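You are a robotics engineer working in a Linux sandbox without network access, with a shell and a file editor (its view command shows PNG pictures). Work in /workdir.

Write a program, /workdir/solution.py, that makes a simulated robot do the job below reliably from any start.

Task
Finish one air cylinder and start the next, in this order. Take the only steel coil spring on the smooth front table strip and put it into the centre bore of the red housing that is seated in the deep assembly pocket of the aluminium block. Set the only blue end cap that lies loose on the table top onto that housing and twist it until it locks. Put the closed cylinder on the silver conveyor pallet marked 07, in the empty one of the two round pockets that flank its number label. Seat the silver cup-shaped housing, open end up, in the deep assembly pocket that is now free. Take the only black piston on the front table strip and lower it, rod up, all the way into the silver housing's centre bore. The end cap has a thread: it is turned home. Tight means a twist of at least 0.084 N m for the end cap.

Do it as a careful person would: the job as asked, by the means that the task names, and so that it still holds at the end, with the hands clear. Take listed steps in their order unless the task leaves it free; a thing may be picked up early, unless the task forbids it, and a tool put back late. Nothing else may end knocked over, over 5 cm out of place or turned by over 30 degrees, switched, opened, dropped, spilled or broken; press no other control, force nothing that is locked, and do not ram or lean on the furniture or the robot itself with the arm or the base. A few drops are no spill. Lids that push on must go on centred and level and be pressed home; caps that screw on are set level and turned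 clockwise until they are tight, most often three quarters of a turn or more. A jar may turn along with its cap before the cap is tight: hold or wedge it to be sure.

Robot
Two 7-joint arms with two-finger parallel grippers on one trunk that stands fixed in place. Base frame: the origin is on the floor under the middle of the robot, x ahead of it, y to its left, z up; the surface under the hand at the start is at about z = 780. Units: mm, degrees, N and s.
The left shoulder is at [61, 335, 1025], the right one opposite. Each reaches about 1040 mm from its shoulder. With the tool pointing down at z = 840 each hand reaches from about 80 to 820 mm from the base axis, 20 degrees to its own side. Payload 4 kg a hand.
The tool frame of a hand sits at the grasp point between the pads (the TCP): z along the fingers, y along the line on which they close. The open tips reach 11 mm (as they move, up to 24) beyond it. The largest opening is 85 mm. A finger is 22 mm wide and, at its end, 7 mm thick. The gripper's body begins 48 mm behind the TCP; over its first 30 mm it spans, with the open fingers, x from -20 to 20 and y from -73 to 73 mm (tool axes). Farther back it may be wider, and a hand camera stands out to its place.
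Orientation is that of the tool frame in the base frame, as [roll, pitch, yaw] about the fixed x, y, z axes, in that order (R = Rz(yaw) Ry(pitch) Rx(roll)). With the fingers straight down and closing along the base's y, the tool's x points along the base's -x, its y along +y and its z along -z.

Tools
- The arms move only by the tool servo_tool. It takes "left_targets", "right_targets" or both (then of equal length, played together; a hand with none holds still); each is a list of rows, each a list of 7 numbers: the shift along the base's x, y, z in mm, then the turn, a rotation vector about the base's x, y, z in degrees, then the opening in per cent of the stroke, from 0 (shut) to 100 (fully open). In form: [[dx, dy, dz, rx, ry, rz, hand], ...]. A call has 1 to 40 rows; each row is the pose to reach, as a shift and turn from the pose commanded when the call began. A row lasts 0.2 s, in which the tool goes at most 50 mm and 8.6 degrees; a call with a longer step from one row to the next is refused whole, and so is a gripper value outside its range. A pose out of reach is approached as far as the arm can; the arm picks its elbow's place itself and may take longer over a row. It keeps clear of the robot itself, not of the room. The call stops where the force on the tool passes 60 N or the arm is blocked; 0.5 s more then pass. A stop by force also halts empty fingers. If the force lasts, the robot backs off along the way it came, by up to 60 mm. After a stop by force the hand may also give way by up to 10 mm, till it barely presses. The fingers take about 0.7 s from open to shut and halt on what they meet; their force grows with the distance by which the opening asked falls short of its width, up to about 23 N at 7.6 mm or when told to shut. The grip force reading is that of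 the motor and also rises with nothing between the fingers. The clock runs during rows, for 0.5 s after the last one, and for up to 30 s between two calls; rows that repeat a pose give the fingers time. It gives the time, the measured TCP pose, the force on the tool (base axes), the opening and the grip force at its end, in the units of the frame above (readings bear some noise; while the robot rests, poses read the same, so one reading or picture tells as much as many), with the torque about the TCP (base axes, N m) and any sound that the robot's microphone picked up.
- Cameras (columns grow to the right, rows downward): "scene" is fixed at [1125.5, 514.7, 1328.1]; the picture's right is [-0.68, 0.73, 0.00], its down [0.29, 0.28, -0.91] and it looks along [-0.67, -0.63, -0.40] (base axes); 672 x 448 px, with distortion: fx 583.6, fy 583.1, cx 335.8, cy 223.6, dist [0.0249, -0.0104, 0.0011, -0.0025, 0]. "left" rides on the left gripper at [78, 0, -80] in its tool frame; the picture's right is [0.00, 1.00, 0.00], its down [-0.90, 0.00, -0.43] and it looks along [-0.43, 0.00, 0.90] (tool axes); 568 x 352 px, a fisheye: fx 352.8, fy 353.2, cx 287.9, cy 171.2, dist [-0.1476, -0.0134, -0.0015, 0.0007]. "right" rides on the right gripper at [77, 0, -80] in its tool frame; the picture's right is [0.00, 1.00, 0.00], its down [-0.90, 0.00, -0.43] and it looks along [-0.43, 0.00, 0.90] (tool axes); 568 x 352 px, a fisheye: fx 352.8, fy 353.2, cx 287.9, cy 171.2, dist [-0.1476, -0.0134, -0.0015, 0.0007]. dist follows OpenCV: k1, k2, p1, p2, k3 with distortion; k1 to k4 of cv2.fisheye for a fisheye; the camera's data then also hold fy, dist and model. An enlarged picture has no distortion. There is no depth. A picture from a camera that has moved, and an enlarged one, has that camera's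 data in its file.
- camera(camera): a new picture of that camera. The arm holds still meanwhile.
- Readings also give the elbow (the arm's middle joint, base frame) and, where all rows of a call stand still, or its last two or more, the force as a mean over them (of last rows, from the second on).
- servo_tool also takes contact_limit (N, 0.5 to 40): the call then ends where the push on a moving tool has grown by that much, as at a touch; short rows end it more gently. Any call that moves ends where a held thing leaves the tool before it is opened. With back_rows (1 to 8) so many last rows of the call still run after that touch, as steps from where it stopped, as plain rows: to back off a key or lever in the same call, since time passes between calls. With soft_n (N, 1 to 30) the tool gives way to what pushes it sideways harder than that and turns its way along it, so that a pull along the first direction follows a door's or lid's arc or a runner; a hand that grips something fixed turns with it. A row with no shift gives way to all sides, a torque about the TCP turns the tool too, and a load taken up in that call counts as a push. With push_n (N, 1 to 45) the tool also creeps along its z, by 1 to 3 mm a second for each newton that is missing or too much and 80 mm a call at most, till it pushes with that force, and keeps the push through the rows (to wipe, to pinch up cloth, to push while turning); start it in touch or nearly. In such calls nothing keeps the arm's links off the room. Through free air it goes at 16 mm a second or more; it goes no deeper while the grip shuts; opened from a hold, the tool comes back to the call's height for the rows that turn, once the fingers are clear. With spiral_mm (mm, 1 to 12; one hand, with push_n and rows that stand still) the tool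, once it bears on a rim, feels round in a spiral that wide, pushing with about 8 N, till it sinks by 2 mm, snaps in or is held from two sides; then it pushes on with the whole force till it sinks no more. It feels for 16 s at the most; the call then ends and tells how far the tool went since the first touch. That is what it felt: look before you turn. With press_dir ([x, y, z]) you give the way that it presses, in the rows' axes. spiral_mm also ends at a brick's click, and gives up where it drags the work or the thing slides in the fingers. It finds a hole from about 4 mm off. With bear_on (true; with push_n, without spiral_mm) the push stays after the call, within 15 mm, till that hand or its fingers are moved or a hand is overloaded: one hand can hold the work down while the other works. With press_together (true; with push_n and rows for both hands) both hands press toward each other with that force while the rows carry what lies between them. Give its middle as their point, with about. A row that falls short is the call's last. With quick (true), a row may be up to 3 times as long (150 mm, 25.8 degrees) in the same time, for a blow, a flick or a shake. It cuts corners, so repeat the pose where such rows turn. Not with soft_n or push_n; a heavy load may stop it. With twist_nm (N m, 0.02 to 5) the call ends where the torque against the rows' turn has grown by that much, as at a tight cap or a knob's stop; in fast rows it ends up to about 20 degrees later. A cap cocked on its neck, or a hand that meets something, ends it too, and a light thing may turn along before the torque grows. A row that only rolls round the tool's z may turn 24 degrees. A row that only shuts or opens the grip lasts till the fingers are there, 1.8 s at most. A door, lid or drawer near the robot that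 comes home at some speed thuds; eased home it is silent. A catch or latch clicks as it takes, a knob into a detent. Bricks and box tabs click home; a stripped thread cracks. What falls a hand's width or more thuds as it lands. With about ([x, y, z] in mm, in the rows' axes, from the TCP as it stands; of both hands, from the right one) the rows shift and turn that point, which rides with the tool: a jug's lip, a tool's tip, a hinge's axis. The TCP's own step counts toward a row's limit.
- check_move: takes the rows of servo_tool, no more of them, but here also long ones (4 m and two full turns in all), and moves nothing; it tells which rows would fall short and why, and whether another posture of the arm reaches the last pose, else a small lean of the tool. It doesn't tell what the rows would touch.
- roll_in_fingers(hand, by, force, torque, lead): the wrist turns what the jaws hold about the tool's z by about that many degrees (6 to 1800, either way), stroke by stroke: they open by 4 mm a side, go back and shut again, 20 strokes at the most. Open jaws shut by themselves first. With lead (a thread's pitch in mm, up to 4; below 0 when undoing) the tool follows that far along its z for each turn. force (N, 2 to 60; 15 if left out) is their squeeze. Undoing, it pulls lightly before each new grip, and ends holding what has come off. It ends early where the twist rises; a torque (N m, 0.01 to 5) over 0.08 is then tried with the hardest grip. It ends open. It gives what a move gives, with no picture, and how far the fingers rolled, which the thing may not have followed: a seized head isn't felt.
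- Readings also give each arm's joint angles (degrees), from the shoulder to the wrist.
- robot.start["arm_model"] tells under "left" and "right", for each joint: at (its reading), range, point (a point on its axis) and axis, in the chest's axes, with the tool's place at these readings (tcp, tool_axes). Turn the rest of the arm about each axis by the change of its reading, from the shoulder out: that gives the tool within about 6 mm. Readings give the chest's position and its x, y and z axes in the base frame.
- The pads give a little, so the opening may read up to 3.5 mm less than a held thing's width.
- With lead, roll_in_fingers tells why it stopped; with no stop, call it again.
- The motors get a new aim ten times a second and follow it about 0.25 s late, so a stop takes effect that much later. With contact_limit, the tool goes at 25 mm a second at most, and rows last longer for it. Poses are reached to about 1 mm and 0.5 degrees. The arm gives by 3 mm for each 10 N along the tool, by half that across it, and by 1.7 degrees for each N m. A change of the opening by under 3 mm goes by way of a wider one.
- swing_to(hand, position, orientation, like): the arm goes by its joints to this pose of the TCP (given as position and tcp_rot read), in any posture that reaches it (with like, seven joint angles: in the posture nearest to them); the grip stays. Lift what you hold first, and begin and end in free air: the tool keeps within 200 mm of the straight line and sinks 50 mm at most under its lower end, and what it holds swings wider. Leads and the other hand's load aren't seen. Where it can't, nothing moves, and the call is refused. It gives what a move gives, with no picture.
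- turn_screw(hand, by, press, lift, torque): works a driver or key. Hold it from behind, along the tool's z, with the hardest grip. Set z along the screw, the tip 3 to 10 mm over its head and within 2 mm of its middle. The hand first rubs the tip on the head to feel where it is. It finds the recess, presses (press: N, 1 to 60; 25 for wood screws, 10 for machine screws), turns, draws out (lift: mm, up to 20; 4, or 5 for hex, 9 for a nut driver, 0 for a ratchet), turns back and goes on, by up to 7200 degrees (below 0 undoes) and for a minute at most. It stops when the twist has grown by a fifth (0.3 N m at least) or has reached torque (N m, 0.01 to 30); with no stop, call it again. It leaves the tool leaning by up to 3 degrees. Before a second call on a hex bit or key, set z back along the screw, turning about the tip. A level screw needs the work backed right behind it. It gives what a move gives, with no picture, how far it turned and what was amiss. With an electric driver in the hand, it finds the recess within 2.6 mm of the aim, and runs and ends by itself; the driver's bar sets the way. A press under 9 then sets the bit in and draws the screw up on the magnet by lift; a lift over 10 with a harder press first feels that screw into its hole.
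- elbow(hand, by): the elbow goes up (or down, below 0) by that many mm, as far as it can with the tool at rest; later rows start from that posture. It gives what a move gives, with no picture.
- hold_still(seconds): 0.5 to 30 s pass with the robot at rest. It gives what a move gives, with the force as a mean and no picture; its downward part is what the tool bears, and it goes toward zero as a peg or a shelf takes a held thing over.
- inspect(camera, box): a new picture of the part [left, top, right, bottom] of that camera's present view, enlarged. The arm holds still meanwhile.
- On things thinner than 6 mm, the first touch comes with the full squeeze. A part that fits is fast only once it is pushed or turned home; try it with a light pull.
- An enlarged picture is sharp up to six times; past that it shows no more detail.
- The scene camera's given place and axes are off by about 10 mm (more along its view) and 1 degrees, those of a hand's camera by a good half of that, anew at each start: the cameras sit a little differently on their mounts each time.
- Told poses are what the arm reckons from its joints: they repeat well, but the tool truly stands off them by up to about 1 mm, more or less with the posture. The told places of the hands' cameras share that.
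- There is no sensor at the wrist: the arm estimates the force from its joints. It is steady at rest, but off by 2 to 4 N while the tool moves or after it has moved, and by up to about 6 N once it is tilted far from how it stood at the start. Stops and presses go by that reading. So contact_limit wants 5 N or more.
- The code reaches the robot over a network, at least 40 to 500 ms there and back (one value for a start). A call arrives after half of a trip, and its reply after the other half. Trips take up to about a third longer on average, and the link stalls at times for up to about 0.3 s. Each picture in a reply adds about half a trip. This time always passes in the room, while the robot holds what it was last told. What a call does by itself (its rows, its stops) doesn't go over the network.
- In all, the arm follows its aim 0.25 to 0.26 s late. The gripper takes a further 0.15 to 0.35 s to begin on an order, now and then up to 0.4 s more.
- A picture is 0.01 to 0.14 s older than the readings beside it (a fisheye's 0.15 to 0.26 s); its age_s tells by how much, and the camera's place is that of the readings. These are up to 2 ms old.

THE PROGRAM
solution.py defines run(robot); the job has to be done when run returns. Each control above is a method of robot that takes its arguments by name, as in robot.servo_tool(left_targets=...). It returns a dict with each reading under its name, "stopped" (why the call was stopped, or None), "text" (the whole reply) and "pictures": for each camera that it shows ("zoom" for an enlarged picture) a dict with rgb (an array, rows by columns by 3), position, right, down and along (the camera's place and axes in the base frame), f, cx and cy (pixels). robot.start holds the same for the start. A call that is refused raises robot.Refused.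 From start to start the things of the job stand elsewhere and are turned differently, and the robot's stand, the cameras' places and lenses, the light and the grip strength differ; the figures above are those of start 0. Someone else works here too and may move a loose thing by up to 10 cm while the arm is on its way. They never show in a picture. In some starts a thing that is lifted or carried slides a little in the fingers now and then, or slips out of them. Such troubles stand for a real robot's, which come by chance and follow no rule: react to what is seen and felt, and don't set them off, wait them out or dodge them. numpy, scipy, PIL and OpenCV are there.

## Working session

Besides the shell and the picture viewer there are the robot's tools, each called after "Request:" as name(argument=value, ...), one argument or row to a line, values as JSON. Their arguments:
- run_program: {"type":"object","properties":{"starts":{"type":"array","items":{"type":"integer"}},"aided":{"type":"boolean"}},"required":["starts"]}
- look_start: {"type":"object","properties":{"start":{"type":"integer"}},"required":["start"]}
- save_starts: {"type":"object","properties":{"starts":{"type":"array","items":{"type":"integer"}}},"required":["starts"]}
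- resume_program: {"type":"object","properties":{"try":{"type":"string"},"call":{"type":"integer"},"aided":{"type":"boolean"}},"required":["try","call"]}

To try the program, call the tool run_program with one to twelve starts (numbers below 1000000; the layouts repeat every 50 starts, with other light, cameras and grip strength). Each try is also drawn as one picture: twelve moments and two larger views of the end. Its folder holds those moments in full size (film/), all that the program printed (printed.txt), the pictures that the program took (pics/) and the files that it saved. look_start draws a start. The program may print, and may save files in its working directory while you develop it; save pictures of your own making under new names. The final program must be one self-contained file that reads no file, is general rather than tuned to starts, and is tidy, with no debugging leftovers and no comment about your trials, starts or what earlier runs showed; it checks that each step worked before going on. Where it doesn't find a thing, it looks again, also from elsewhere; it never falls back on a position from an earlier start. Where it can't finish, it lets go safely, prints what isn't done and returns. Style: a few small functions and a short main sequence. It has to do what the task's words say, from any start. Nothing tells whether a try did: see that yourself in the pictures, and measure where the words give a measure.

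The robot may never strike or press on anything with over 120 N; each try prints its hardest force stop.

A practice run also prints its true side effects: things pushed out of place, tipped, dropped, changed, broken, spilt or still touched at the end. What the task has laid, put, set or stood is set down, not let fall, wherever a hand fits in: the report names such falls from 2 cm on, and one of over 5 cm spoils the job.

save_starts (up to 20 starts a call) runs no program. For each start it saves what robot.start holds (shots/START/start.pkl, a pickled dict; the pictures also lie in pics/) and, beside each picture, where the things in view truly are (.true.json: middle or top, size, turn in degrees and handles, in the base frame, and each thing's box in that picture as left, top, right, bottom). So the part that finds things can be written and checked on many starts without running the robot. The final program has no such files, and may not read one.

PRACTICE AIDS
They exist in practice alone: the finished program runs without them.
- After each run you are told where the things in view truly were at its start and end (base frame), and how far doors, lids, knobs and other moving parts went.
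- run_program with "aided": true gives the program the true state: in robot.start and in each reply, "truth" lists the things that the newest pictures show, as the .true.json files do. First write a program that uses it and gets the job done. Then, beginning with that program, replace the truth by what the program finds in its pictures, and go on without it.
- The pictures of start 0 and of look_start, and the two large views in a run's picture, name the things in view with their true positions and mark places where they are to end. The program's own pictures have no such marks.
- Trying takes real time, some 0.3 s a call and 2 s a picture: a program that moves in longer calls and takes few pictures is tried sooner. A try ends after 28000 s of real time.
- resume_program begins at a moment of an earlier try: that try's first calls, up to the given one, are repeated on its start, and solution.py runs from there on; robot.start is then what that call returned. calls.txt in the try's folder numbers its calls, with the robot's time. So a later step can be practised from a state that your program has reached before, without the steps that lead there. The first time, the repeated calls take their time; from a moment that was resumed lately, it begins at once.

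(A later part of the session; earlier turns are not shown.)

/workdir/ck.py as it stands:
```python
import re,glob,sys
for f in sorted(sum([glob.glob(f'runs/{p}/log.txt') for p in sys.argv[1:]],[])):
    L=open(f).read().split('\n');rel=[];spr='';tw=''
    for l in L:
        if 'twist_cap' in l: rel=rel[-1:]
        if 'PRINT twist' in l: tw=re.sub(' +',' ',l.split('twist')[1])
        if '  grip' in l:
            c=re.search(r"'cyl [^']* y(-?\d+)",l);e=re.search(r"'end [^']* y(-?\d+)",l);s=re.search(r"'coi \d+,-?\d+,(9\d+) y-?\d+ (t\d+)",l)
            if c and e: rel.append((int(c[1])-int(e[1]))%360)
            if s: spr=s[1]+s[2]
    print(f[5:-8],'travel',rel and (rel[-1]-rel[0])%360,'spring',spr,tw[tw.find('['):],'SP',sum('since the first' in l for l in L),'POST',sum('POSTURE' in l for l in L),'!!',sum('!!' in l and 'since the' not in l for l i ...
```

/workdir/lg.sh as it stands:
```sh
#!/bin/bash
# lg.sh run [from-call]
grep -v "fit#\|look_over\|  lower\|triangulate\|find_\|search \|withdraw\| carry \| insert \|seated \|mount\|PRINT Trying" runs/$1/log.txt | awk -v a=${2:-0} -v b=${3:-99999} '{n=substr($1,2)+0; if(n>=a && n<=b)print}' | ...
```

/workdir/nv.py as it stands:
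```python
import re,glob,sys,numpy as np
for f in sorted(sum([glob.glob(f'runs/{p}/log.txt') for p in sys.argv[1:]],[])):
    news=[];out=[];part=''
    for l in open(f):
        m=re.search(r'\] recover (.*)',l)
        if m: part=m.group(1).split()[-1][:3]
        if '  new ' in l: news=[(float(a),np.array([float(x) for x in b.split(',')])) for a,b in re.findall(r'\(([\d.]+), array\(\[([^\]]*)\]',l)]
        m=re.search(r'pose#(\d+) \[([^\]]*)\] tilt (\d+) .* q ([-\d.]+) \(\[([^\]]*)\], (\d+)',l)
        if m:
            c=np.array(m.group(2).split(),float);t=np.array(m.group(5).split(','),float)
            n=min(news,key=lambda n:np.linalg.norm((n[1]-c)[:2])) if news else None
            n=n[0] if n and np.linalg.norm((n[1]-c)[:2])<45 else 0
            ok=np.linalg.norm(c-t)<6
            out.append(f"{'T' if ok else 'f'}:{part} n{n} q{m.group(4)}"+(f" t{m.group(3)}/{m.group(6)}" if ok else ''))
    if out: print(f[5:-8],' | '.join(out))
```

Request:
run_program(
  starts=[55,56,57,58,59,60,61,62,63,64,65,66],
  aided=true,
)

```text
start 55: the program ran to its end; ended at 761 s after 516 calls; force stops 0; side effects: none; picture: runs/048_start55/film.png
truly, at the start (base frame, mm): coil spring middle [420.0, -13.0, 788.0], turned -90.0 degrees; housing in block top [794.0, -102.0, 810.0], turned -90.0 degrees; cylinder housing middle [794.0, -102.0, 819.0], turned -40.0 degrees; rear right pocket of pallet seven top [782.0, 263.0, 936.0], turned -90.0 degrees; cylinder housing middle [420.0, -113.0, 792.0], turned -90.0 degrees; deep assembly pocket top [794.0, -102.0, 807.0], turned -90.0 degrees; piston middle [416.0, -186.0, 790.0], turned -47.0 degrees; housing silver top [420.0, -113.0, 783.0], turned 159.0 degrees; cylinder housing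 middle [663.0, 263.0, 948.0], turned -35.0 degrees
truly, at the end (base frame, mm): housing in block top [782.0, 263.0, 939.0], turned 61.0 degrees; cylinder housing middle [782.0, 263.0, 948.0], turned 111.0 degrees; rear right pocket of pallet seven top [782.0, 263.0, 936.0], turned -90.0 degrees; cylinder housing middle [795.0, -102.0, 819.0], turned -64.0 degrees; deep assembly pocket top [794.0, -102.0, 807.0], turned -90.0 degrees; piston middle [795.0, -102.0, 820.0], turned -32.0 degrees; housing silver top [795.0, -102.0, 810.0], turned -175.0 degrees; cylinder housing middle [663.0, 263.0, 948.0], turned -35.0 degrees; relay middle [542.0, -423.0, 791.0], turned -87.0 degrees; conveyor pallet middle [715.0, 296.0, 922.0], turned -90.0 degrees; capacitor middle [542.0, -498.0, 796.0], turned -87.0 degrees; three-pole terminal block middle [574.0, -462.0, 791.0], turned -87.0 degrees; circuit board middle [555.0, -460.0, 783.0], turned -87.0 degrees; two-pole terminal block middle [580.0, -553.0, 787.0], turned -65.0 degrees; end cap middle [782.0, 263.0, 961.0], turned 8.0 degrees; duct cover middle [747.0, -375.0, 809.0], turned -90.0 degrees
truly, parts that move: conveyor clamp knob turns from 0 (shut) to 360 (open) degrees: 0 at the start, 0 to 0 on the way, 0 at the end; spring slide slides from 0 (shut) to 80 (open) mm: 0 at the start, 0 to 0 on the way, 0 at the end; plate clamp knob turns from 0 (shut) to 360 (open) degrees: 0 at the start, 0 to 0 on the way, 0 at the end; outer left cupboard door turns from 0 (shut) to 100 (open) degrees: 0 at the start, 0 to 0 on the way, 0 at the end

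start 56: the program ran to its end; ended at 881 s after 565 calls; force stops 0; side effects: none; picture: runs/048_start56/film.png
truly, at the start (base frame, mm): coil spring middle [424.0, -31.0, 788.0], turned -116.0 degrees; housing in block top [794.0, -152.0, 810.0], turned -90.0 degrees; cylinder housing middle [794.0, -152.0, 819.0], turned -40.0 degrees; rear right pocket of pallet seven top [782.0, 213.0, 936.0], turned -90.0 degrees; cylinder housing middle [430.0, -150.0, 792.0], turned -90.0 degrees; deep assembly pocket top [794.0, -152.0, 807.0], turned -90.0 degrees; piston middle [436.0, -269.0, 790.0], turned 88.0 degrees; housing silver top [430.0, -150.0, 783.0], turned 159.0 degrees; cylinder housing middle [663.0, 213.0, 948.0], turned -35.0 degrees; conveyor pallet middle [715.0, 246.0, 922.0], turned -90.0 degrees
truly, at the end (base frame, mm): housing in block top [782.0, 212.0, 939.0], turned 77.0 degrees; cylinder housing middle [782.0, 212.0, 948.0], turned 127.0 degrees; rear right pocket of pallet seven top [781.0, 213.0, 936.0], turned -90.0 degrees; cylinder housing middle [794.0, -153.0, 819.0], turned -63.0 degrees; deep assembly pocket top [794.0, -152.0, 807.0], turned -90.0 degrees; piston middle [793.0, -152.0, 820.0], turned 146.0 degrees; housing silver top [794.0, -153.0, 810.0], turned -174.0 degrees; relay middle [542.0, -473.0, 791.0], turned -87.0 degrees; cylinder housing middle [662.0, 213.0, 948.0], turned -35.0 degrees; three-pole terminal block middle [574.0, -512.0, 791.0], turned -87.0 degrees; capacitor middle [542.0, -548.0, 796.0], turned -87.0 degrees; circuit board middle [555.0, -510.0, 783.0], turned -87.0 degrees; conveyor pallet middle [715.0, 246.0, 922.0], turned -90.0 degrees; two-pole terminal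 block middle [580.0, -603.0, 787.0], turned -65.0 degrees; duct cover middle [747.0, -425.0, 809.0], turned -90.0 degrees; end cap middle [782.0, 212.0, 961.0], turned 41.0 degrees
truly, parts that move: conveyor clamp knob turns from 0 (shut) to 360 (open) degrees: 0 at the start, 0 to 0 on the way, 0 at the end; plate clamp knob turns from 0 (shut) to 360 (open) degrees: 0 at the start, 0 to 0 on the way, 0 at the end; spring slide slides from 0 (shut) to 80 (open) mm: 0 at the start, 0 to 0 on the way, 0 at the end; outer left cupboard door turns from 0 (shut) to 100 (open) degrees: 0 at the start, 0 to 0 on the way, 0 at the end
Trying again: stopped in row 15 (right hand): the held thing left the tool.

start 57: the program ran to its end; ended at 1048 s after 676 calls; force stops 0; side effects: none; picture: runs/048_start57/film.png
truly, at the start (base frame, mm): coil spring middle [420.0, -120.0, 788.0], turned -90.0 degrees; housing in block top [794.0, -202.0, 810.0], turned -90.0 degrees; cylinder housing middle [794.0, -202.0, 819.0], turned -40.0 degrees; rear right pocket of pallet seven top [782.0, 163.0, 936.0], turned -90.0 degrees; cylinder housing middle [409.0, -183.0, 792.0], turned -49.0 degrees; deep assembly pocket top [794.0, -202.0, 807.0], turned -90.0 degrees; piston middle [403.0, -291.0, 790.0], turned -66.0 degrees; housing silver top [409.0, -183.0, 783.0], turned -160.0 degrees; cylinder housing middle [663.0, 163.0, 948.0], turned -35.0 degrees; conveyor pallet middle [715.0, 196.0, 922.0], turned -90.0 degrees
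truly, at the end (base frame, mm): housing in block top [781.0, 163.0, 939.0], turned 42.0 degrees; cylinder housing middle [781.0, 163.0, 948.0], turned 92.0 degrees; rear right pocket of pallet seven top [781.0, 163.0, 936.0], turned -90.0 degrees; cylinder housing middle [794.0, -203.0, 819.0], turned -53.0 degrees; deep assembly pocket top [794.0, -202.0, 807.0], turned -90.0 degrees; piston middle [794.0, -204.0, 820.0], turned 0.0 degrees; housing silver top [794.0, -203.0, 810.0], turned -164.0 degrees; relay middle [542.0, -523.0, 791.0], turned -87.0 degrees; three-pole terminal block middle [574.0, -562.0, 791.0], turned -87.0 degrees; circuit board middle [555.0, -560.0, 783.0], turned -87.0 degrees; cylinder housing middle [662.0, 163.0, 948.0], turned -35.0 degrees; capacitor middle [542.0, -598.0, 796.0], turned -87.0 degrees; conveyor pallet middle [714.0, 196.0, 922.0], turned -90.0 degrees; duct cover middle [747.0, -475.0, 809.0], turned -90.0 degrees; two-pole terminal block middle [580.0, -653.0, 787.0], turned -65.0 degrees; end cap middle [781.0, 163.0, 961.0], turned 5.0 degrees
truly, parts that move: conveyor clamp knob turns from 0 (shut) to 360 (open) degrees: 0 at the start, 0 to 0 on the way, 0 at the end; plate clamp knob turns from 0 (shut) to 360 (open) degrees: 0 at the start, 0 to 0 on the way, 0 at the end; spring slide slides from 0 (shut) to 80 (open) mm: 0 at the start, 0 to 0 on the way, 0 at the end
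Trying again: stopped in row 12 (right hand): the held thing left the tool.

start 58: the program ran to its end; ended at 736 s after 499 calls; force stops 0; side effects: none; picture: runs/048_start58/film.png
truly, at the start (base frame, mm): coil spring middle [436.0, 13.0, 788.0], turned -162.0 degrees; housing in block top [794.0, -102.0, 810.0], turned -90.0 degrees; cylinder housing middle [794.0, -102.0, 819.0], turned -40.0 degrees; rear right pocket of pallet seven top [782.0, 263.0, 936.0], turned -90.0 degrees; cylinder housing middle [437.0, -100.0, 792.0], turned -90.0 degrees; deep assembly pocket top [794.0, -102.0, 807.0], turned -90.0 degrees; piston middle [437.0, -200.0, 790.0], turned -90.0 degrees; housing silver top [437.0, -100.0, 783.0], turned 159.0 degrees; cylinder housing middle [663.0, 263.0, 948.0], turned -35.0 degrees; conveyor pallet middle [715.0, 296.0, 922.0], turned -90.0 degrees; relay middle [542.0, -423.0, 791.0], turned -87.0 degrees; circuit board middle [555.0, -460.0, 783.0], turned -87.0 degrees; three-pole terminal block middle [574.0, -462.0, 791.0], turned -87.0 degrees; capacitor middle [542.0, -498.0, 796.0], turned -87.0 degrees
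truly, at the end (base frame, mm): housing in block top [782.0, 263.0, 939.0], turned 53.0 degrees; cylinder housing middle [782.0, 263.0, 948.0], turned 103.0 degrees; rear right pocket of pallet seven top [782.0, 263.0, 936.0], turned -90.0 degrees; cylinder housing middle [794.0, -101.0, 819.0], turned -65.0 degrees; deep assembly pocket top [794.0, -102.0, 807.0], turned -90.0 degrees; piston middle [794.0, -102.0, 820.0], turned -53.0 degrees; housing silver top [794.0, -101.0, 810.0], turned -176.0 degrees; cylinder housing middle [663.0, 263.0, 948.0], turned -35.0 degrees; relay middle [542.0, -423.0, 791.0], turned -87.0 degrees; conveyor pallet middle [715.0, 296.0, 922.0], turned -90.0 degrees; capacitor middle [542.0, -498.0, 796.0], turned -87.0 degrees; three-pole terminal block middle [574.0, -462.0, 791.0], turned -87.0 degrees; circuit board middle [555.0, -460.0, 783.0], turned -87.0 degrees; two-pole terminal block middle [580.0, -553.0, 787.0], turned -65.0 degrees; end cap middle [782.0, 263.0, 961.0], turned 7.0 degrees; duct cover middle [747.0, -375.0, 809.0], turned -90.0 degrees
truly, parts that move: conveyor clamp knob turns from 0 (shut) to 360 (open) degrees: 0 at the start, 0 to 0 on the way, 0 at the end; spring slide slides from 0 (shut) to 80 (open) mm: 0 at the start, 0 to 0 on the way, 0 at the end; plate clamp knob turns from 0 (shut) to 360 (open) degrees: 0 at the start, 0 to 0 on the way, 0 at the end; outer left cupboard door turns from 0 (shut) to 100 (open) degrees: 0 at the start, 0 to 0 on the way, 0 at the end

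start 59: the program ran to its end; ended at 1295 s after 773 calls; force stops 0; side effects: none; picture: runs/048_start59/film.png
truly, at the start (base frame, mm): coil spring middle [439.0, -45.0, 788.0], turned 94.0 degrees; housing in block top [794.0, -152.0, 810.0], turned -90.0 degrees; cylinder housing middle [794.0, -152.0, 819.0], turned -40.0 degrees; rear right pocket of pallet seven top [782.0, 213.0, 936.0], turned -90.0 degrees; cylinder housing middle [440.0, -136.0, 792.0], turned 167.0 degrees; deep assembly pocket top [794.0, -152.0, 807.0], turned -90.0 degrees; piston middle [423.0, -225.0, 790.0], turned -93.0 degrees; housing silver top [440.0, -136.0, 783.0], turned 56.0 degrees; cylinder housing middle [663.0, 213.0, 948.0], turned -35.0 degrees
truly, at the end (base frame, mm): housing in block top [782.0, 213.0, 939.0], turned 111.0 degrees; cylinder housing middle [782.0, 213.0, 948.0], turned 161.0 degrees; rear right pocket of pallet seven top [782.0, 213.0, 936.0], turned -90.0 degrees; cylinder housing middle [794.0, -153.0, 819.0], turned -167.0 degrees; deep assembly pocket top [794.0, -152.0, 807.0], turned -90.0 degrees; piston middle [793.0, -153.0, 820.0], turned -23.0 degrees; housing silver top [794.0, -153.0, 810.0], turned 82.0 degrees; relay middle [542.0, -473.0, 791.0], turned -87.0 degrees; cylinder housing middle [663.0, 213.0, 948.0], turned -35.0 degrees; three-pole terminal block middle [574.0, -512.0, 791.0], turned -87.0 degrees; capacitor middle [542.0, -548.0, 796.0], turned -87.0 degrees; circuit board middle [555.0, -510.0, 783.0], turned -87.0 degrees; conveyor pallet middle [715.0, 246.0, 922.0], turned -90.0 degrees; two-pole terminal block middle [580.0, -603.0, 787.0], turned -65.0 degrees; duct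 cover middle [747.0, -424.0, 809.0], turned -90.0 degrees; end cap middle [782.0, 213.0, 961.0], turned 70.0 degrees
truly, parts that move: conveyor clamp knob turns from 0 (shut) to 360 (open) degrees: 0 at the start, 0 to 0 on the way, 0 at the end; spring slide slides from 0 (shut) to 80 (open) mm: 0 at the start, 0 to 0 on the way, 0 at the end; plate clamp knob turns from 0 (shut) to 360 (open) degrees: 0 at the start, 0 to 0 on the way, 0 at the end; outer left cupboard door turns from 0 (shut) to 100 (open) degrees: 0 at the start, 0 to 0 on the way, 0 at the end
Trying again: stopped in row 3 (left hand): the held thing left the tool.
Trying again: stopped in row 11 (right hand): the held thing left the tool.

start 60: the program ran to its end; ended at 778 s after 511 calls; force stops 0; side effects: none; picture: runs/048_start60/film.png
truly, at the start (base frame, mm): coil spring middle [415.0, -45.0, 788.0], turned -102.0 degrees; housing in block top [794.0, -152.0, 810.0], turned -90.0 degrees; cylinder housing middle [794.0, -152.0, 819.0], turned -40.0 degrees; rear right pocket of pallet seven top [782.0, 213.0, 936.0], turned -90.0 degrees; cylinder housing middle [400.0, -165.0, 792.0], turned 69.0 degrees; deep assembly pocket top [794.0, -152.0, 807.0], turned -90.0 degrees; piston middle [416.0, -256.0, 790.0], turned 93.0 degrees; housing silver top [400.0, -165.0, 783.0], turned -42.0 degrees; cylinder housing middle [663.0, 213.0, 948.0], turned -35.0 degrees
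truly, at the end (base frame, mm): housing in block top [782.0, 213.0, 939.0], turned 63.0 degrees; cylinder housing middle [782.0, 213.0, 948.0], turned 113.0 degrees; rear right pocket of pallet seven top [782.0, 213.0, 936.0], turned -90.0 degrees; cylinder housing middle [794.0, -151.0, 819.0], turned 107.0 degrees; deep assembly pocket top [794.0, -152.0, 807.0], turned -90.0 degrees; piston middle [794.0, -151.0, 820.0], turned 153.0 degrees; housing silver top [794.0, -151.0, 810.0], turned -4.0 degrees; relay middle [542.0, -473.0, 791.0], turned -87.0 degrees; three-pole terminal block middle [574.0, -512.0, 791.0], turned -87.0 degrees; capacitor middle [542.0, -548.0, 796.0], turned -87.0 degrees; circuit board middle [555.0, -510.0, 783.0], turned -87.0 degrees; conveyor pallet middle [715.0, 246.0, 922.0], turned -90.0 degrees; two-pole terminal block middle [580.0, -603.0, 787.0], turned -65.0 degrees; duct cover middle [747.0, -425.0, 809.0], turned -90.0 degrees; end cap middle [782.0, 213.0, 961.0], turned 26.0 degrees; plug-in relay middle [700.0, -644.0, 803.0], turned -90.0 degrees
truly, parts that move: conveyor clamp knob turns from 0 (shut) to 360 (open) degrees: 0 at the start, 0 to 0 on the way, 0 at the end; spring slide slides from 0 (shut) to 80 (open) mm: 0 at the start, 0 to 0 on the way, 0 at the end; plate clamp knob turns from 0 (shut) to 360 (open) degrees: 0 at the start, 0 to 0 on the way, 0 at the end; outer left cupboard door turns from 0 (shut) to 100 (open) degrees: 0 at the start, 0 to 0 on the way, 0 at the end

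start 61: the program ran to its end; ended at 885 s after 509 calls; force stops 0; side effects: none; picture: runs/048_start61/film.png
truly, at the start (base frame, mm): coil spring middle [431.0, -63.0, 788.0], turned -117.0 degrees; housing in block top [794.0, -152.0, 810.0], turned -90.0 degrees; cylinder housing middle [794.0, -152.0, 819.0], turned -40.0 degrees; rear right pocket of pallet seven top [782.0, 213.0, 936.0], turned -90.0 degrees; cylinder housing middle [420.0, -150.0, 792.0], turned -90.0 degrees; deep assembly pocket top [794.0, -152.0, 807.0], turned -90.0 degrees; piston middle [413.0, -269.0, 790.0], turned -84.0 degrees; housing silver top [420.0, -150.0, 783.0], turned 159.0 degrees; cylinder housing middle [663.0, 213.0, 948.0], turned -35.0 degrees; conveyor pallet middle [715.0, 246.0, 922.0], turned -90.0 degrees
truly, at the end (base frame, mm): housing in block top [781.0, 213.0, 939.0], turned 59.0 degrees; cylinder housing middle [781.0, 213.0, 948.0], turned 109.0 degrees; rear right pocket of pallet seven top [782.0, 213.0, 936.0], turned -90.0 degrees; cylinder housing middle [794.0, -152.0, 819.0], turned -64.0 degrees; deep assembly pocket top [794.0, -152.0, 807.0], turned -90.0 degrees; piston middle [794.0, -153.0, 820.0], turned -21.0 degrees; housing silver top [794.0, -152.0, 810.0], turned -175.0 degrees; relay middle [542.0, -473.0, 791.0], turned -87.0 degrees; cylinder housing middle [663.0, 213.0, 948.0], turned -35.0 degrees; three-pole terminal block middle [574.0, -512.0, 791.0], turned -87.0 degrees; capacitor middle [542.0, -548.0, 796.0], turned -87.0 degrees; circuit board middle [555.0, -510.0, 783.0], turned -87.0 degrees; conveyor pallet middle [715.0, 246.0, 922.0], turned -90.0 degrees; two-pole terminal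 block middle [580.0, -603.0, 787.0], turned -65.0 degrees; duct cover middle [747.0, -425.0, 809.0], turned -90.0 degrees; end cap middle [781.0, 213.0, 961.0], turned 22.0 degrees
truly, parts that move: conveyor clamp knob turns from 0 (shut) to 360 (open) degrees: 0 at the start, 0 to 0 on the way, 0 at the end; spring slide slides from 0 (shut) to 80 (open) mm: 0 at the start, 0 to 0 on the way, 0 at the end; plate clamp knob turns from 0 (shut) to 360 (open) degrees: 0 at the start, 0 to 0 on the way, 0 at the end; outer left cupboard door turns from 0 (shut) to 100 (open) degrees: 0 at the start, 0 to 0 on the way, 0 at the end

start 62: the program ran to its end; ended at 758 s after 494 calls; force stops 0; side effects: none; picture: runs/048_start62/film.png
truly, at the start (base frame, mm): coil spring middle [451.0, -50.0, 788.0], turned -90.0 degrees; housing in block top [844.0, -152.0, 810.0], turned -90.0 degrees; cylinder housing middle [844.0, -152.0, 819.0], turned -40.0 degrees; rear right pocket of pallet seven top [832.0, 213.0, 936.0], turned -90.0 degrees; cylinder housing middle [468.0, -134.0, 792.0], turned 158.0 degrees; deep assembly pocket top [844.0, -152.0, 807.0], turned -90.0 degrees; piston middle [472.0, -223.0, 790.0], turned -8.0 degrees; housing silver top [468.0, -134.0, 783.0], turned 47.0 degrees; cylinder housing middle [713.0, 213.0, 948.0], turned -35.0 degrees
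truly, at the end (base frame, mm): housing in block top [832.0, 213.0, 939.0], turned 50.0 degrees; cylinder housing middle [832.0, 213.0, 948.0], turned 100.0 degrees; rear right pocket of pallet seven top [832.0, 213.0, 936.0], turned -90.0 degrees; cylinder housing middle [845.0, -153.0, 819.0], turned -175.0 degrees; deep assembly pocket top [844.0, -152.0, 807.0], turned -90.0 degrees; piston middle [845.0, -153.0, 820.0], turned 29.0 degrees; housing silver top [845.0, -153.0, 810.0], turned 74.0 degrees; relay middle [592.0, -473.0, 791.0], turned -87.0 degrees; capacitor middle [592.0, -548.0, 796.0], turned -87.0 degrees; cylinder housing middle [713.0, 213.0, 948.0], turned -35.0 degrees; circuit board middle [605.0, -510.0, 783.0], turned -87.0 degrees; three-pole terminal block middle [624.0, -512.0, 791.0], turned -87.0 degrees; conveyor pallet middle [765.0, 246.0, 922.0], turned -90.0 degrees; two-pole terminal block middle [630.0, -603.0, 787.0], turned -65.0 degrees; duct cover middle [797.0, -425.0, 809.0], turned -90.0 degrees; end cap middle [832.0, 213.0, 961.0], turned -7.0 degrees
truly, parts that move: conveyor clamp knob turns from 0 (shut) to 360 (open) degrees: 0 at the start, 0 to 0 on the way, 0 at the end; plate clamp knob turns from 0 (shut) to 360 (open) degrees: 0 at the start, 0 to 0 on the way, 0 at the end; spring slide slides from 0 (shut) to 80 (open) mm: 0 at the start, 0 to 0 on the way, 0 at the end; outer left cupboard door turns from 0 (shut) to 100 (open) degrees: 0 at the start, 0 to 0 on the way, 0 at the end

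start 63: the program ran to its end; ended at 831 s after 502 calls; force stops 0; side effects: none; picture: runs/048_start63/film.png
truly, at the start (base frame, mm): coil spring middle [470.0, -35.0, 788.0], turned -90.0 degrees; housing in block top [844.0, -152.0, 810.0], turned -90.0 degrees; cylinder housing middle [844.0, -152.0, 819.0], turned -40.0 degrees; rear right pocket of pallet seven top [832.0, 213.0, 936.0], turned -90.0 degrees; cylinder housing middle [470.0, -135.0, 792.0], turned -90.0 degrees; deep assembly pocket top [844.0, -152.0, 807.0], turned -90.0 degrees; piston middle [483.0, -189.0, 790.0], turned 99.0 degrees; housing silver top [470.0, -135.0, 783.0], turned 159.0 degrees; cylinder housing middle [713.0, 213.0, 948.0], turned -35.0 degrees
truly, at the end (base frame, mm): housing in block top [832.0, 214.0, 939.0], turned 45.0 degrees; cylinder housing middle [832.0, 214.0, 948.0], turned 95.0 degrees; rear right pocket of pallet seven top [832.0, 213.0, 936.0], turned -90.0 degrees; cylinder housing middle [845.0, -152.0, 819.0], turned -63.0 degrees; deep assembly pocket top [844.0, -152.0, 807.0], turned -90.0 degrees; piston middle [845.0, -152.0, 820.0], turned 127.0 degrees; housing silver top [845.0, -152.0, 810.0], turned -174.0 degrees; relay middle [592.0, -473.0, 791.0], turned -87.0 degrees; capacitor middle [592.0, -548.0, 796.0], turned -87.0 degrees; cylinder housing middle [713.0, 213.0, 948.0], turned -35.0 degrees; three-pole terminal block middle [624.0, -512.0, 791.0], turned -87.0 degrees; circuit board middle [605.0, -510.0, 783.0], turned -87.0 degrees; conveyor pallet middle [766.0, 246.0, 922.0], turned -90.0 degrees; two-pole terminal block middle [630.0, -603.0, 787.0], turned -65.0 degrees; duct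 cover middle [797.0, -425.0, 809.0], turned -90.0 degrees; end cap middle [832.0, 214.0, 961.0], turned -12.0 degrees
truly, parts that move: conveyor clamp knob turns from 0 (shut) to 360 (open) degrees: 0 at the start, 0 to 0 on the way, 0 at the end; plate clamp knob turns from 0 (shut) to 360 (open) degrees: 0 at the start, 0 to 0 on the way, 0 at the end; spring slide slides from 0 (shut) to 80 (open) mm: 0 at the start, 0 to 0 on the way, 0 at the end; outer left cupboard door turns from 0 (shut) to 100 (open) degrees: 0 at the start, 0 to 0 on the way, 0 at the end

start 64: the program ran to its end; ended at 1496 s after 769 calls; force stops 0; side effects: none; picture: runs/048_start64/film.png
truly, at the start (base frame, mm): coil spring middle [420.0, -31.0, 788.0], turned -90.0 degrees; housing in block top [794.0, -152.0, 810.0], turned -90.0 degrees; cylinder housing middle [794.0, -152.0, 819.0], turned -40.0 degrees; rear right pocket of pallet seven top [782.0, 213.0, 936.0], turned -90.0 degrees; cylinder housing middle [420.0, -131.0, 792.0], turned -90.0 degrees; deep assembly pocket top [794.0, -152.0, 807.0], turned -90.0 degrees; piston middle [432.0, -203.0, 790.0], turned 145.0 degrees; housing silver top [420.0, -131.0, 783.0], turned 159.0 degrees; cylinder housing middle [663.0, 213.0, 948.0], turned -35.0 degrees; conveyor pallet middle [715.0, 246.0, 922.0], turned -90.0 degrees
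truly, at the end (base frame, mm): housing in block top [782.0, 213.0, 939.0], turned 66.0 degrees; cylinder housing middle [782.0, 213.0, 948.0], turned 116.0 degrees; rear right pocket of pallet seven top [782.0, 213.0, 936.0], turned -90.0 degrees; cylinder housing middle [795.0, -152.0, 819.0], turned -95.0 degrees; deep assembly pocket top [794.0, -152.0, 807.0], turned -90.0 degrees; piston middle [795.0, -152.0, 820.0], turned -163.0 degrees; housing silver top [795.0, -152.0, 810.0], turned 154.0 degrees; cylinder housing middle [663.0, 213.0, 948.0], turned -35.0 degrees; relay middle [542.0, -473.0, 791.0], turned -87.0 degrees; three-pole terminal block middle [574.0, -512.0, 791.0], turned -87.0 degrees; capacitor middle [542.0, -548.0, 796.0], turned -87.0 degrees; circuit board middle [555.0, -510.0, 783.0], turned -87.0 degrees; conveyor pallet middle [715.0, 246.0, 922.0], turned -90.0 degrees; two-pole terminal block middle [580.0, -603.0, 787.0], turned -65.0 degrees; duct cover middle [747.0, -425.0, 809.0], turned -90.0 degrees; end cap middle [782.0, 213.0, 961.0], turned 28.0 degrees
truly, parts that move: conveyor clamp knob turns from 0 (shut) to 360 (open) degrees: 0 at the start, 0 to 0 on the way, 0 at the end; spring slide slides from 0 (shut) to 80 (open) mm: 0 at the start, 0 to 0 on the way, 0 at the end; plate clamp knob turns from 0 (shut) to 360 (open) degrees: 0 at the start, 0 to 0 on the way, 0 at the end
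Trying again: stopped in row 1 (right hand): the held thing left the tool.
Trying again: stopped in row 8 (right hand): the held thing left the tool.

start 65: the program ran to its end; ended at 815 s after 492 calls; force stops 0; side effects: none; picture: runs/048_start65/film.png
truly, at the start (base frame, mm): coil spring middle [458.0, -3.0, 788.0], turned -55.0 degrees; housing in block top [844.0, -102.0, 810.0], turned -90.0 degrees; cylinder housing middle [844.0, -102.0, 819.0], turned -40.0 degrees; rear right pocket of pallet seven top [832.0, 263.0, 936.0], turned -90.0 degrees; cylinder housing middle [456.0, -101.0, 792.0], turned 94.0 degrees; deep assembly pocket top [844.0, -102.0, 807.0], turned -90.0 degrees; piston middle [455.0, -154.0, 790.0], turned 107.0 degrees; housing silver top [456.0, -101.0, 783.0], turned -17.0 degrees; cylinder housing middle [713.0, 263.0, 948.0], turned -35.0 degrees; conveyor pallet middle [765.0, 296.0, 922.0], turned -90.0 degrees
truly, at the end (base frame, mm): housing in block top [832.0, 263.0, 939.0], turned 61.0 degrees; cylinder housing middle [832.0, 263.0, 948.0], turned 111.0 degrees; rear right pocket of pallet seven top [832.0, 263.0, 936.0], turned -90.0 degrees; cylinder housing middle [845.0, -103.0, 819.0], turned 119.0 degrees; deep assembly pocket top [844.0, -102.0, 807.0], turned -90.0 degrees; piston middle [845.0, -103.0, 820.0], turned 132.0 degrees; housing silver top [845.0, -103.0, 810.0], turned 8.0 degrees; cylinder housing middle [713.0, 263.0, 948.0], turned -35.0 degrees; relay middle [592.0, -423.0, 791.0], turned -87.0 degrees; capacitor middle [592.0, -498.0, 796.0], turned -87.0 degrees; three-pole terminal block middle [624.0, -462.0, 791.0], turned -87.0 degrees; circuit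 board middle [605.0, -460.0, 783.0], turned -87.0 degrees; conveyor pallet middle [765.0, 296.0, 922.0], turned -90.0 degrees; two-pole terminal block middle [630.0, -553.0, 787.0], turned -65.0 degrees; end cap middle [832.0, 263.0, 961.0], turned 4.0 degrees; duct cover middle [797.0, -374.0, 809.0], turned -90.0 degrees
truly, parts that move: conveyor clamp knob turns from 0 (shut) to 360 (open) degrees: 0 at the start, 0 to 0 on the way, 0 at the end; plate clamp knob turns from 0 (shut) to 360 (open) degrees: 0 at the start, 0 to 0 on the way, 0 at the end; spring slide slides from 0 (shut) to 80 (open) mm: 0 at the start, 0 to 0 on the way, 0 at the end; outer left cupboard door turns from 0 (shut) to 100 (open) degrees: 0 at the start, 0 to 0 on the way, 0 at the end

start 66: the program ran to its end; ended at 733 s after 503 calls; force stops 0; side effects: none; picture: runs/048_start66/film.png
truly, at the start (base frame, mm): coil spring middle [420.0, -115.0, 788.0], turned -90.0 degrees; housing in block top [794.0, -202.0, 810.0], turned -90.0 degrees; cylinder housing middle [794.0, -202.0, 819.0], turned -40.0 degrees; rear right pocket of pallet seven top [782.0, 163.0, 936.0], turned -90.0 degrees; cylinder housing middle [400.0, -201.0, 792.0], turned -57.0 degrees; deep assembly pocket top [794.0, -202.0, 807.0], turned -90.0 degrees; piston middle [402.0, -289.0, 790.0], turned -156.0 degrees; housing silver top [400.0, -201.0, 783.0], turned -168.0 degrees; cylinder housing middle [663.0, 163.0, 948.0], turned -35.0 degrees; conveyor pallet middle [715.0, 196.0, 922.0], turned -90.0 degrees
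truly, at the end (base frame, mm): housing in block top [781.0, 163.0, 939.0], turned 62.0 degrees; cylinder housing middle [781.0, 163.0, 948.0], turned 112.0 degrees; rear right pocket of pallet seven top [782.0, 163.0, 936.0], turned -90.0 degrees; cylinder housing middle [795.0, -202.0, 819.0], turned -18.0 degrees; deep assembly pocket top [794.0, -202.0, 807.0], turned -90.0 degrees; piston middle [795.0, -203.0, 820.0], turned -99.0 degrees; housing silver top [795.0, -202.0, 810.0], turned -129.0 degrees; relay middle [542.0, -523.0, 791.0], turned -87.0 degrees; three-pole terminal block middle [574.0, -562.0, 791.0], turned -87.0 degrees; circuit board middle [555.0, -560.0, 783.0], turned -87.0 degrees; cylinder housing middle [663.0, 163.0, 948.0], turned -35.0 degrees; capacitor middle [542.0, -598.0, 796.0], turned -87.0 degrees; conveyor pallet middle [715.0, 196.0, 922.0], turned -90.0 degrees; duct cover middle [747.0, -475.0, 809.0], turned -90.0 degrees; two-pole terminal block middle [580.0, -653.0, 787.0], turned -65.0 degrees; end cap middle [781.0, 163.0, 961.0], turned 26.0 degrees
truly, parts that move: conveyor clamp knob turns from 0 (shut) to 360 (open) degrees: 0 at the start, 0 to 0 on the way, 0 at the end; plate clamp knob turns from 0 (shut) to 360 (open) degrees: 0 at the start, 0 to 0 on the way, 0 at the end; spring slide slides from 0 (shut) to 80 (open) mm: 0 at the start, 0 to 0 on the way, 0 at the end
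```

```bash
cd /workdir; cp main.py main_v5.py; python ck.py '048*'; python nv.py '048*'; ./lg.sh 048_start59 355 700 | grep -v "POSTURE\|new \[" | cut -c1-150
```

```text
048_start55 travel 61 spring 951t0 [0.03 0.13 0.11 0.11 0.13] -0.04 SP 2 POST 2 !! 1
048_start56 travel 60 spring 951t0 [0.03 0.1 0.15 0.17 0.14] 0.06 SP 2 POST 2 !! 5
048_start57 travel 58 spring 951t0 [0.02 0.12 0.15 0.17 0.1 ] -0.01 SP 4 POST 2 !! 5
048_start58 travel 59 spring 951t0 [0.01 0.09 0.16 0.16 0.11] 0.02 SP 1 POST 1 !! 4
048_start59 travel 60 spring 951t0 [0.03 0.19 0.18 0.18 0.17] 0.05 SP 2 POST 4 !! 6
048_start60 travel 61 spring 951t0 [0.03 0.16 0.1 0.21 0.12] -0.01 SP 1 POST 2 !! 4
048_start61 travel 60 spring 951t0 [0. 0.09 0.15 0.15 0.15] -0.04 SP 1 POST 2 !! 4
048_start62 travel 60 spring 951t0 [0.05 0.11 0.14 0.13 0.16] 0.05 SP 1 POST 2 !! 4
048_start63 travel 59 spring 951t0 [0.01 0.1 0.11 0.12 0.08] -0.0 SP 2 POST 1 !! 1
048_start64 travel 58 spring 951t0 [0.01 0.17 0.11 0.18 0.15] 0.05 SP 3 POST 2 !! 6
048_start65 travel 60 spring 951t0 [0.05 0.15 0.11 0.1 0.12] -0.05 SP 2 POST 1 !! 0
048_start66 travel 59 spring 951t0 [0.05 0.17 0.26 0.16 0.16] 0.1 SP 1 POST 1 !! 4
048_start56 T:spr n0.48 q0.70 t2/0
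048_start57 T:hou n0.61 q0.76 t2/0 | T:hou n0.48 q0.84 t17/19 | T:hou n0.6 q0.77 t0/0
048_start59 f:cyl n0.31 q0.20 | T:cyl n0.15 q0.64 t180/0 | T:cyl n0.54 q0.81 t27/26 | f:cyl n0.29 q0.20 | T:cyl n0.16 q0.62 t180/0 | T:cyl n0.66 q0.82 t2/0 | T:pis n0.66 q0.74 t1/0
048_start64 T:spr n0.56 q0.76 t3/180 | T:spr n0.57 q0.77 t3/0 | T:hou n0.51 q0.76 t19/19 | T:hou n0.6 q0.75 t0/0
[373 t552] pick closed cylinder left
[375 t556] reach_round [ 785.9 -140. 844.4] [180. -50. -54.] [ 785.4 -139.5 843.9]
[376 t559] grip (32.0,) pos [ 785.8 -139.8 843.9] F [-0.6 -0.5 2.9] w 40.0 ['coi 795,-150,823 y-111 t0', 'cyl 794,-152,820 y94 t0', 'end 794,-152,832 
[378 t562] !! ['row 3 (left hand): the held thing left the tool] [784.0, -140.1, 886.8] [500.4, -419.5, 1080.6] 
[379 t563] grip (32.0,) pos [ 784.2 -139.8 887.3] F [0. 1.2 0.7] w 32.5 ['coi 797,-157,829 y-102 t26', 'cyl 796,-154,827 y97 t26', 'end 800,-158,838 y
[387 t581] recover closed cylinder
[407 t604] pose#0 [709.7 -48.3 937.6] tilt 117 head 100 score -1.9 q 0.20 ([796.0, -154.0, 827.0], 26)
[420 t629] pose#1 [662.3 214. 946.3] tilt 180 head 0 score 269.7 q 0.64 ([663.0, 213.0, 948.0], 0)
[468 t718] pose#2 [ 796.2 -155.3 829.4] tilt 27 head -49 score 437.2 q 0.81 ([796.0, -154.0, 827.0], 26)
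[468 t718] stand_up closed cylinder
[471 t739] reach_round [ 791.9 -150.5 845.1] [180. -30. -49.] [ 792.3 -150.6 844.6]
[472 t740] grip (0.0,) pos [ 792.6 -150.1 845.5] F [ 5.6 -0.2 1.1] w 40.0 ['coi 797,-157,829 y-102 t26', 'cyl 796,-154,827 y97 t26', 'end 799,-158,839
[478 t758] grip (50.00000000000001,) pos [423.2 -55.9 806.7] F [ 2.3 -1.8 1.4] w 49.9 ['coi 436,-65,795 y-81 t0', 'cyl 434,-63,792 y119 t0', 'end 434,
[503 t795] pose#3 [709.6 -47.7 938.1] tilt 118 head 98 score 0.9 q 0.20 ([663.0, 213.0, 948.0], 0)
[516 t820] pose#4 [662.3 214. 946.3] tilt 180 head 0 score 259.1 q 0.62 ([663.0, 213.0, 948.0], 0)
[562 t904] pose#5 [433.5 -63.1 794.6] tilt 2 head 53 score 360.0 q 0.82 ([434.0, -63.0, 792.0], 0)
[570 t932] pick closed cylinder left
[572 t936] reach_round [431.9 -48.5 817.9] [180. -50. -77.] [431.8 -48.8 817.6]
[573 t939] grip (32.0,) pos [431.7 -48.7 817.6] F [-0.6 -1.6 2.7] w 40.0 ['coi 436,-65,795 y-81 t0', 'cyl 434,-63,792 y119 t0', 'end 434,-63,805 y28 t
[577 t953] slide closed cylinder [-0.9 -1. 1. ] tilt 0
[583 t961] grip (56.0,) pos [770.6 222. 973.2] F [-0.2 0. 0.6] w 56.1 ['coi 784,213,951 y-39 t0', 'cyl 782,213,948 y161 t0', 'end 782,213,961 y70 t0']
[629 t1038] pick silver housing right
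[631 t1042] reach_round [ 436.1 -135.5 820. ] [180. -25. -12.] [ 435.7 -135.7 819.3]
[632 t1044] grip (32.0,) pos [ 435.7 -135.6 819.7] F [1.6 0.7 1.8] w 40.0 ['cyl 440,-137,793 y167 t0']
[635 t1054] slide silver housing [ 0.7 -0.4 0.2] tilt 0
[641 t1064] !! ['the right tool went since the first touch: [-0.3, -0.7, -13.5]', 'row 3 (right hand): it sank and bears again, or is held from two si
[642 t1066] grip (56.0,) pos [ 790.8 -154.5 846.1] F [1.2 0.8 1.3] w 56.1 ['cyl 794,-153,819 y-168 t0']
[685 t1136] pick piston right
[687 t1140] reach_round [ 419.3 -222.4 817.7] [-180. -25. -33.] [ 419.7 -222.4 817.4]
[688 t1142] grip (0.0,) pos [ 419.7 -222.4 817.8] F [1.1 0.1 2. ] w 8.1 ['pis 423,-225,791 y-93 t1']
[691 t1150] !! ['row 11 (right hand): the held thing left the tool] [592.2, -165.1, 865.9] 
[692 t1152] grip (0.0,) pos [ 591.7 -164.8 865.6] F [0.2 0.2 1.1] w 0.0 []
```

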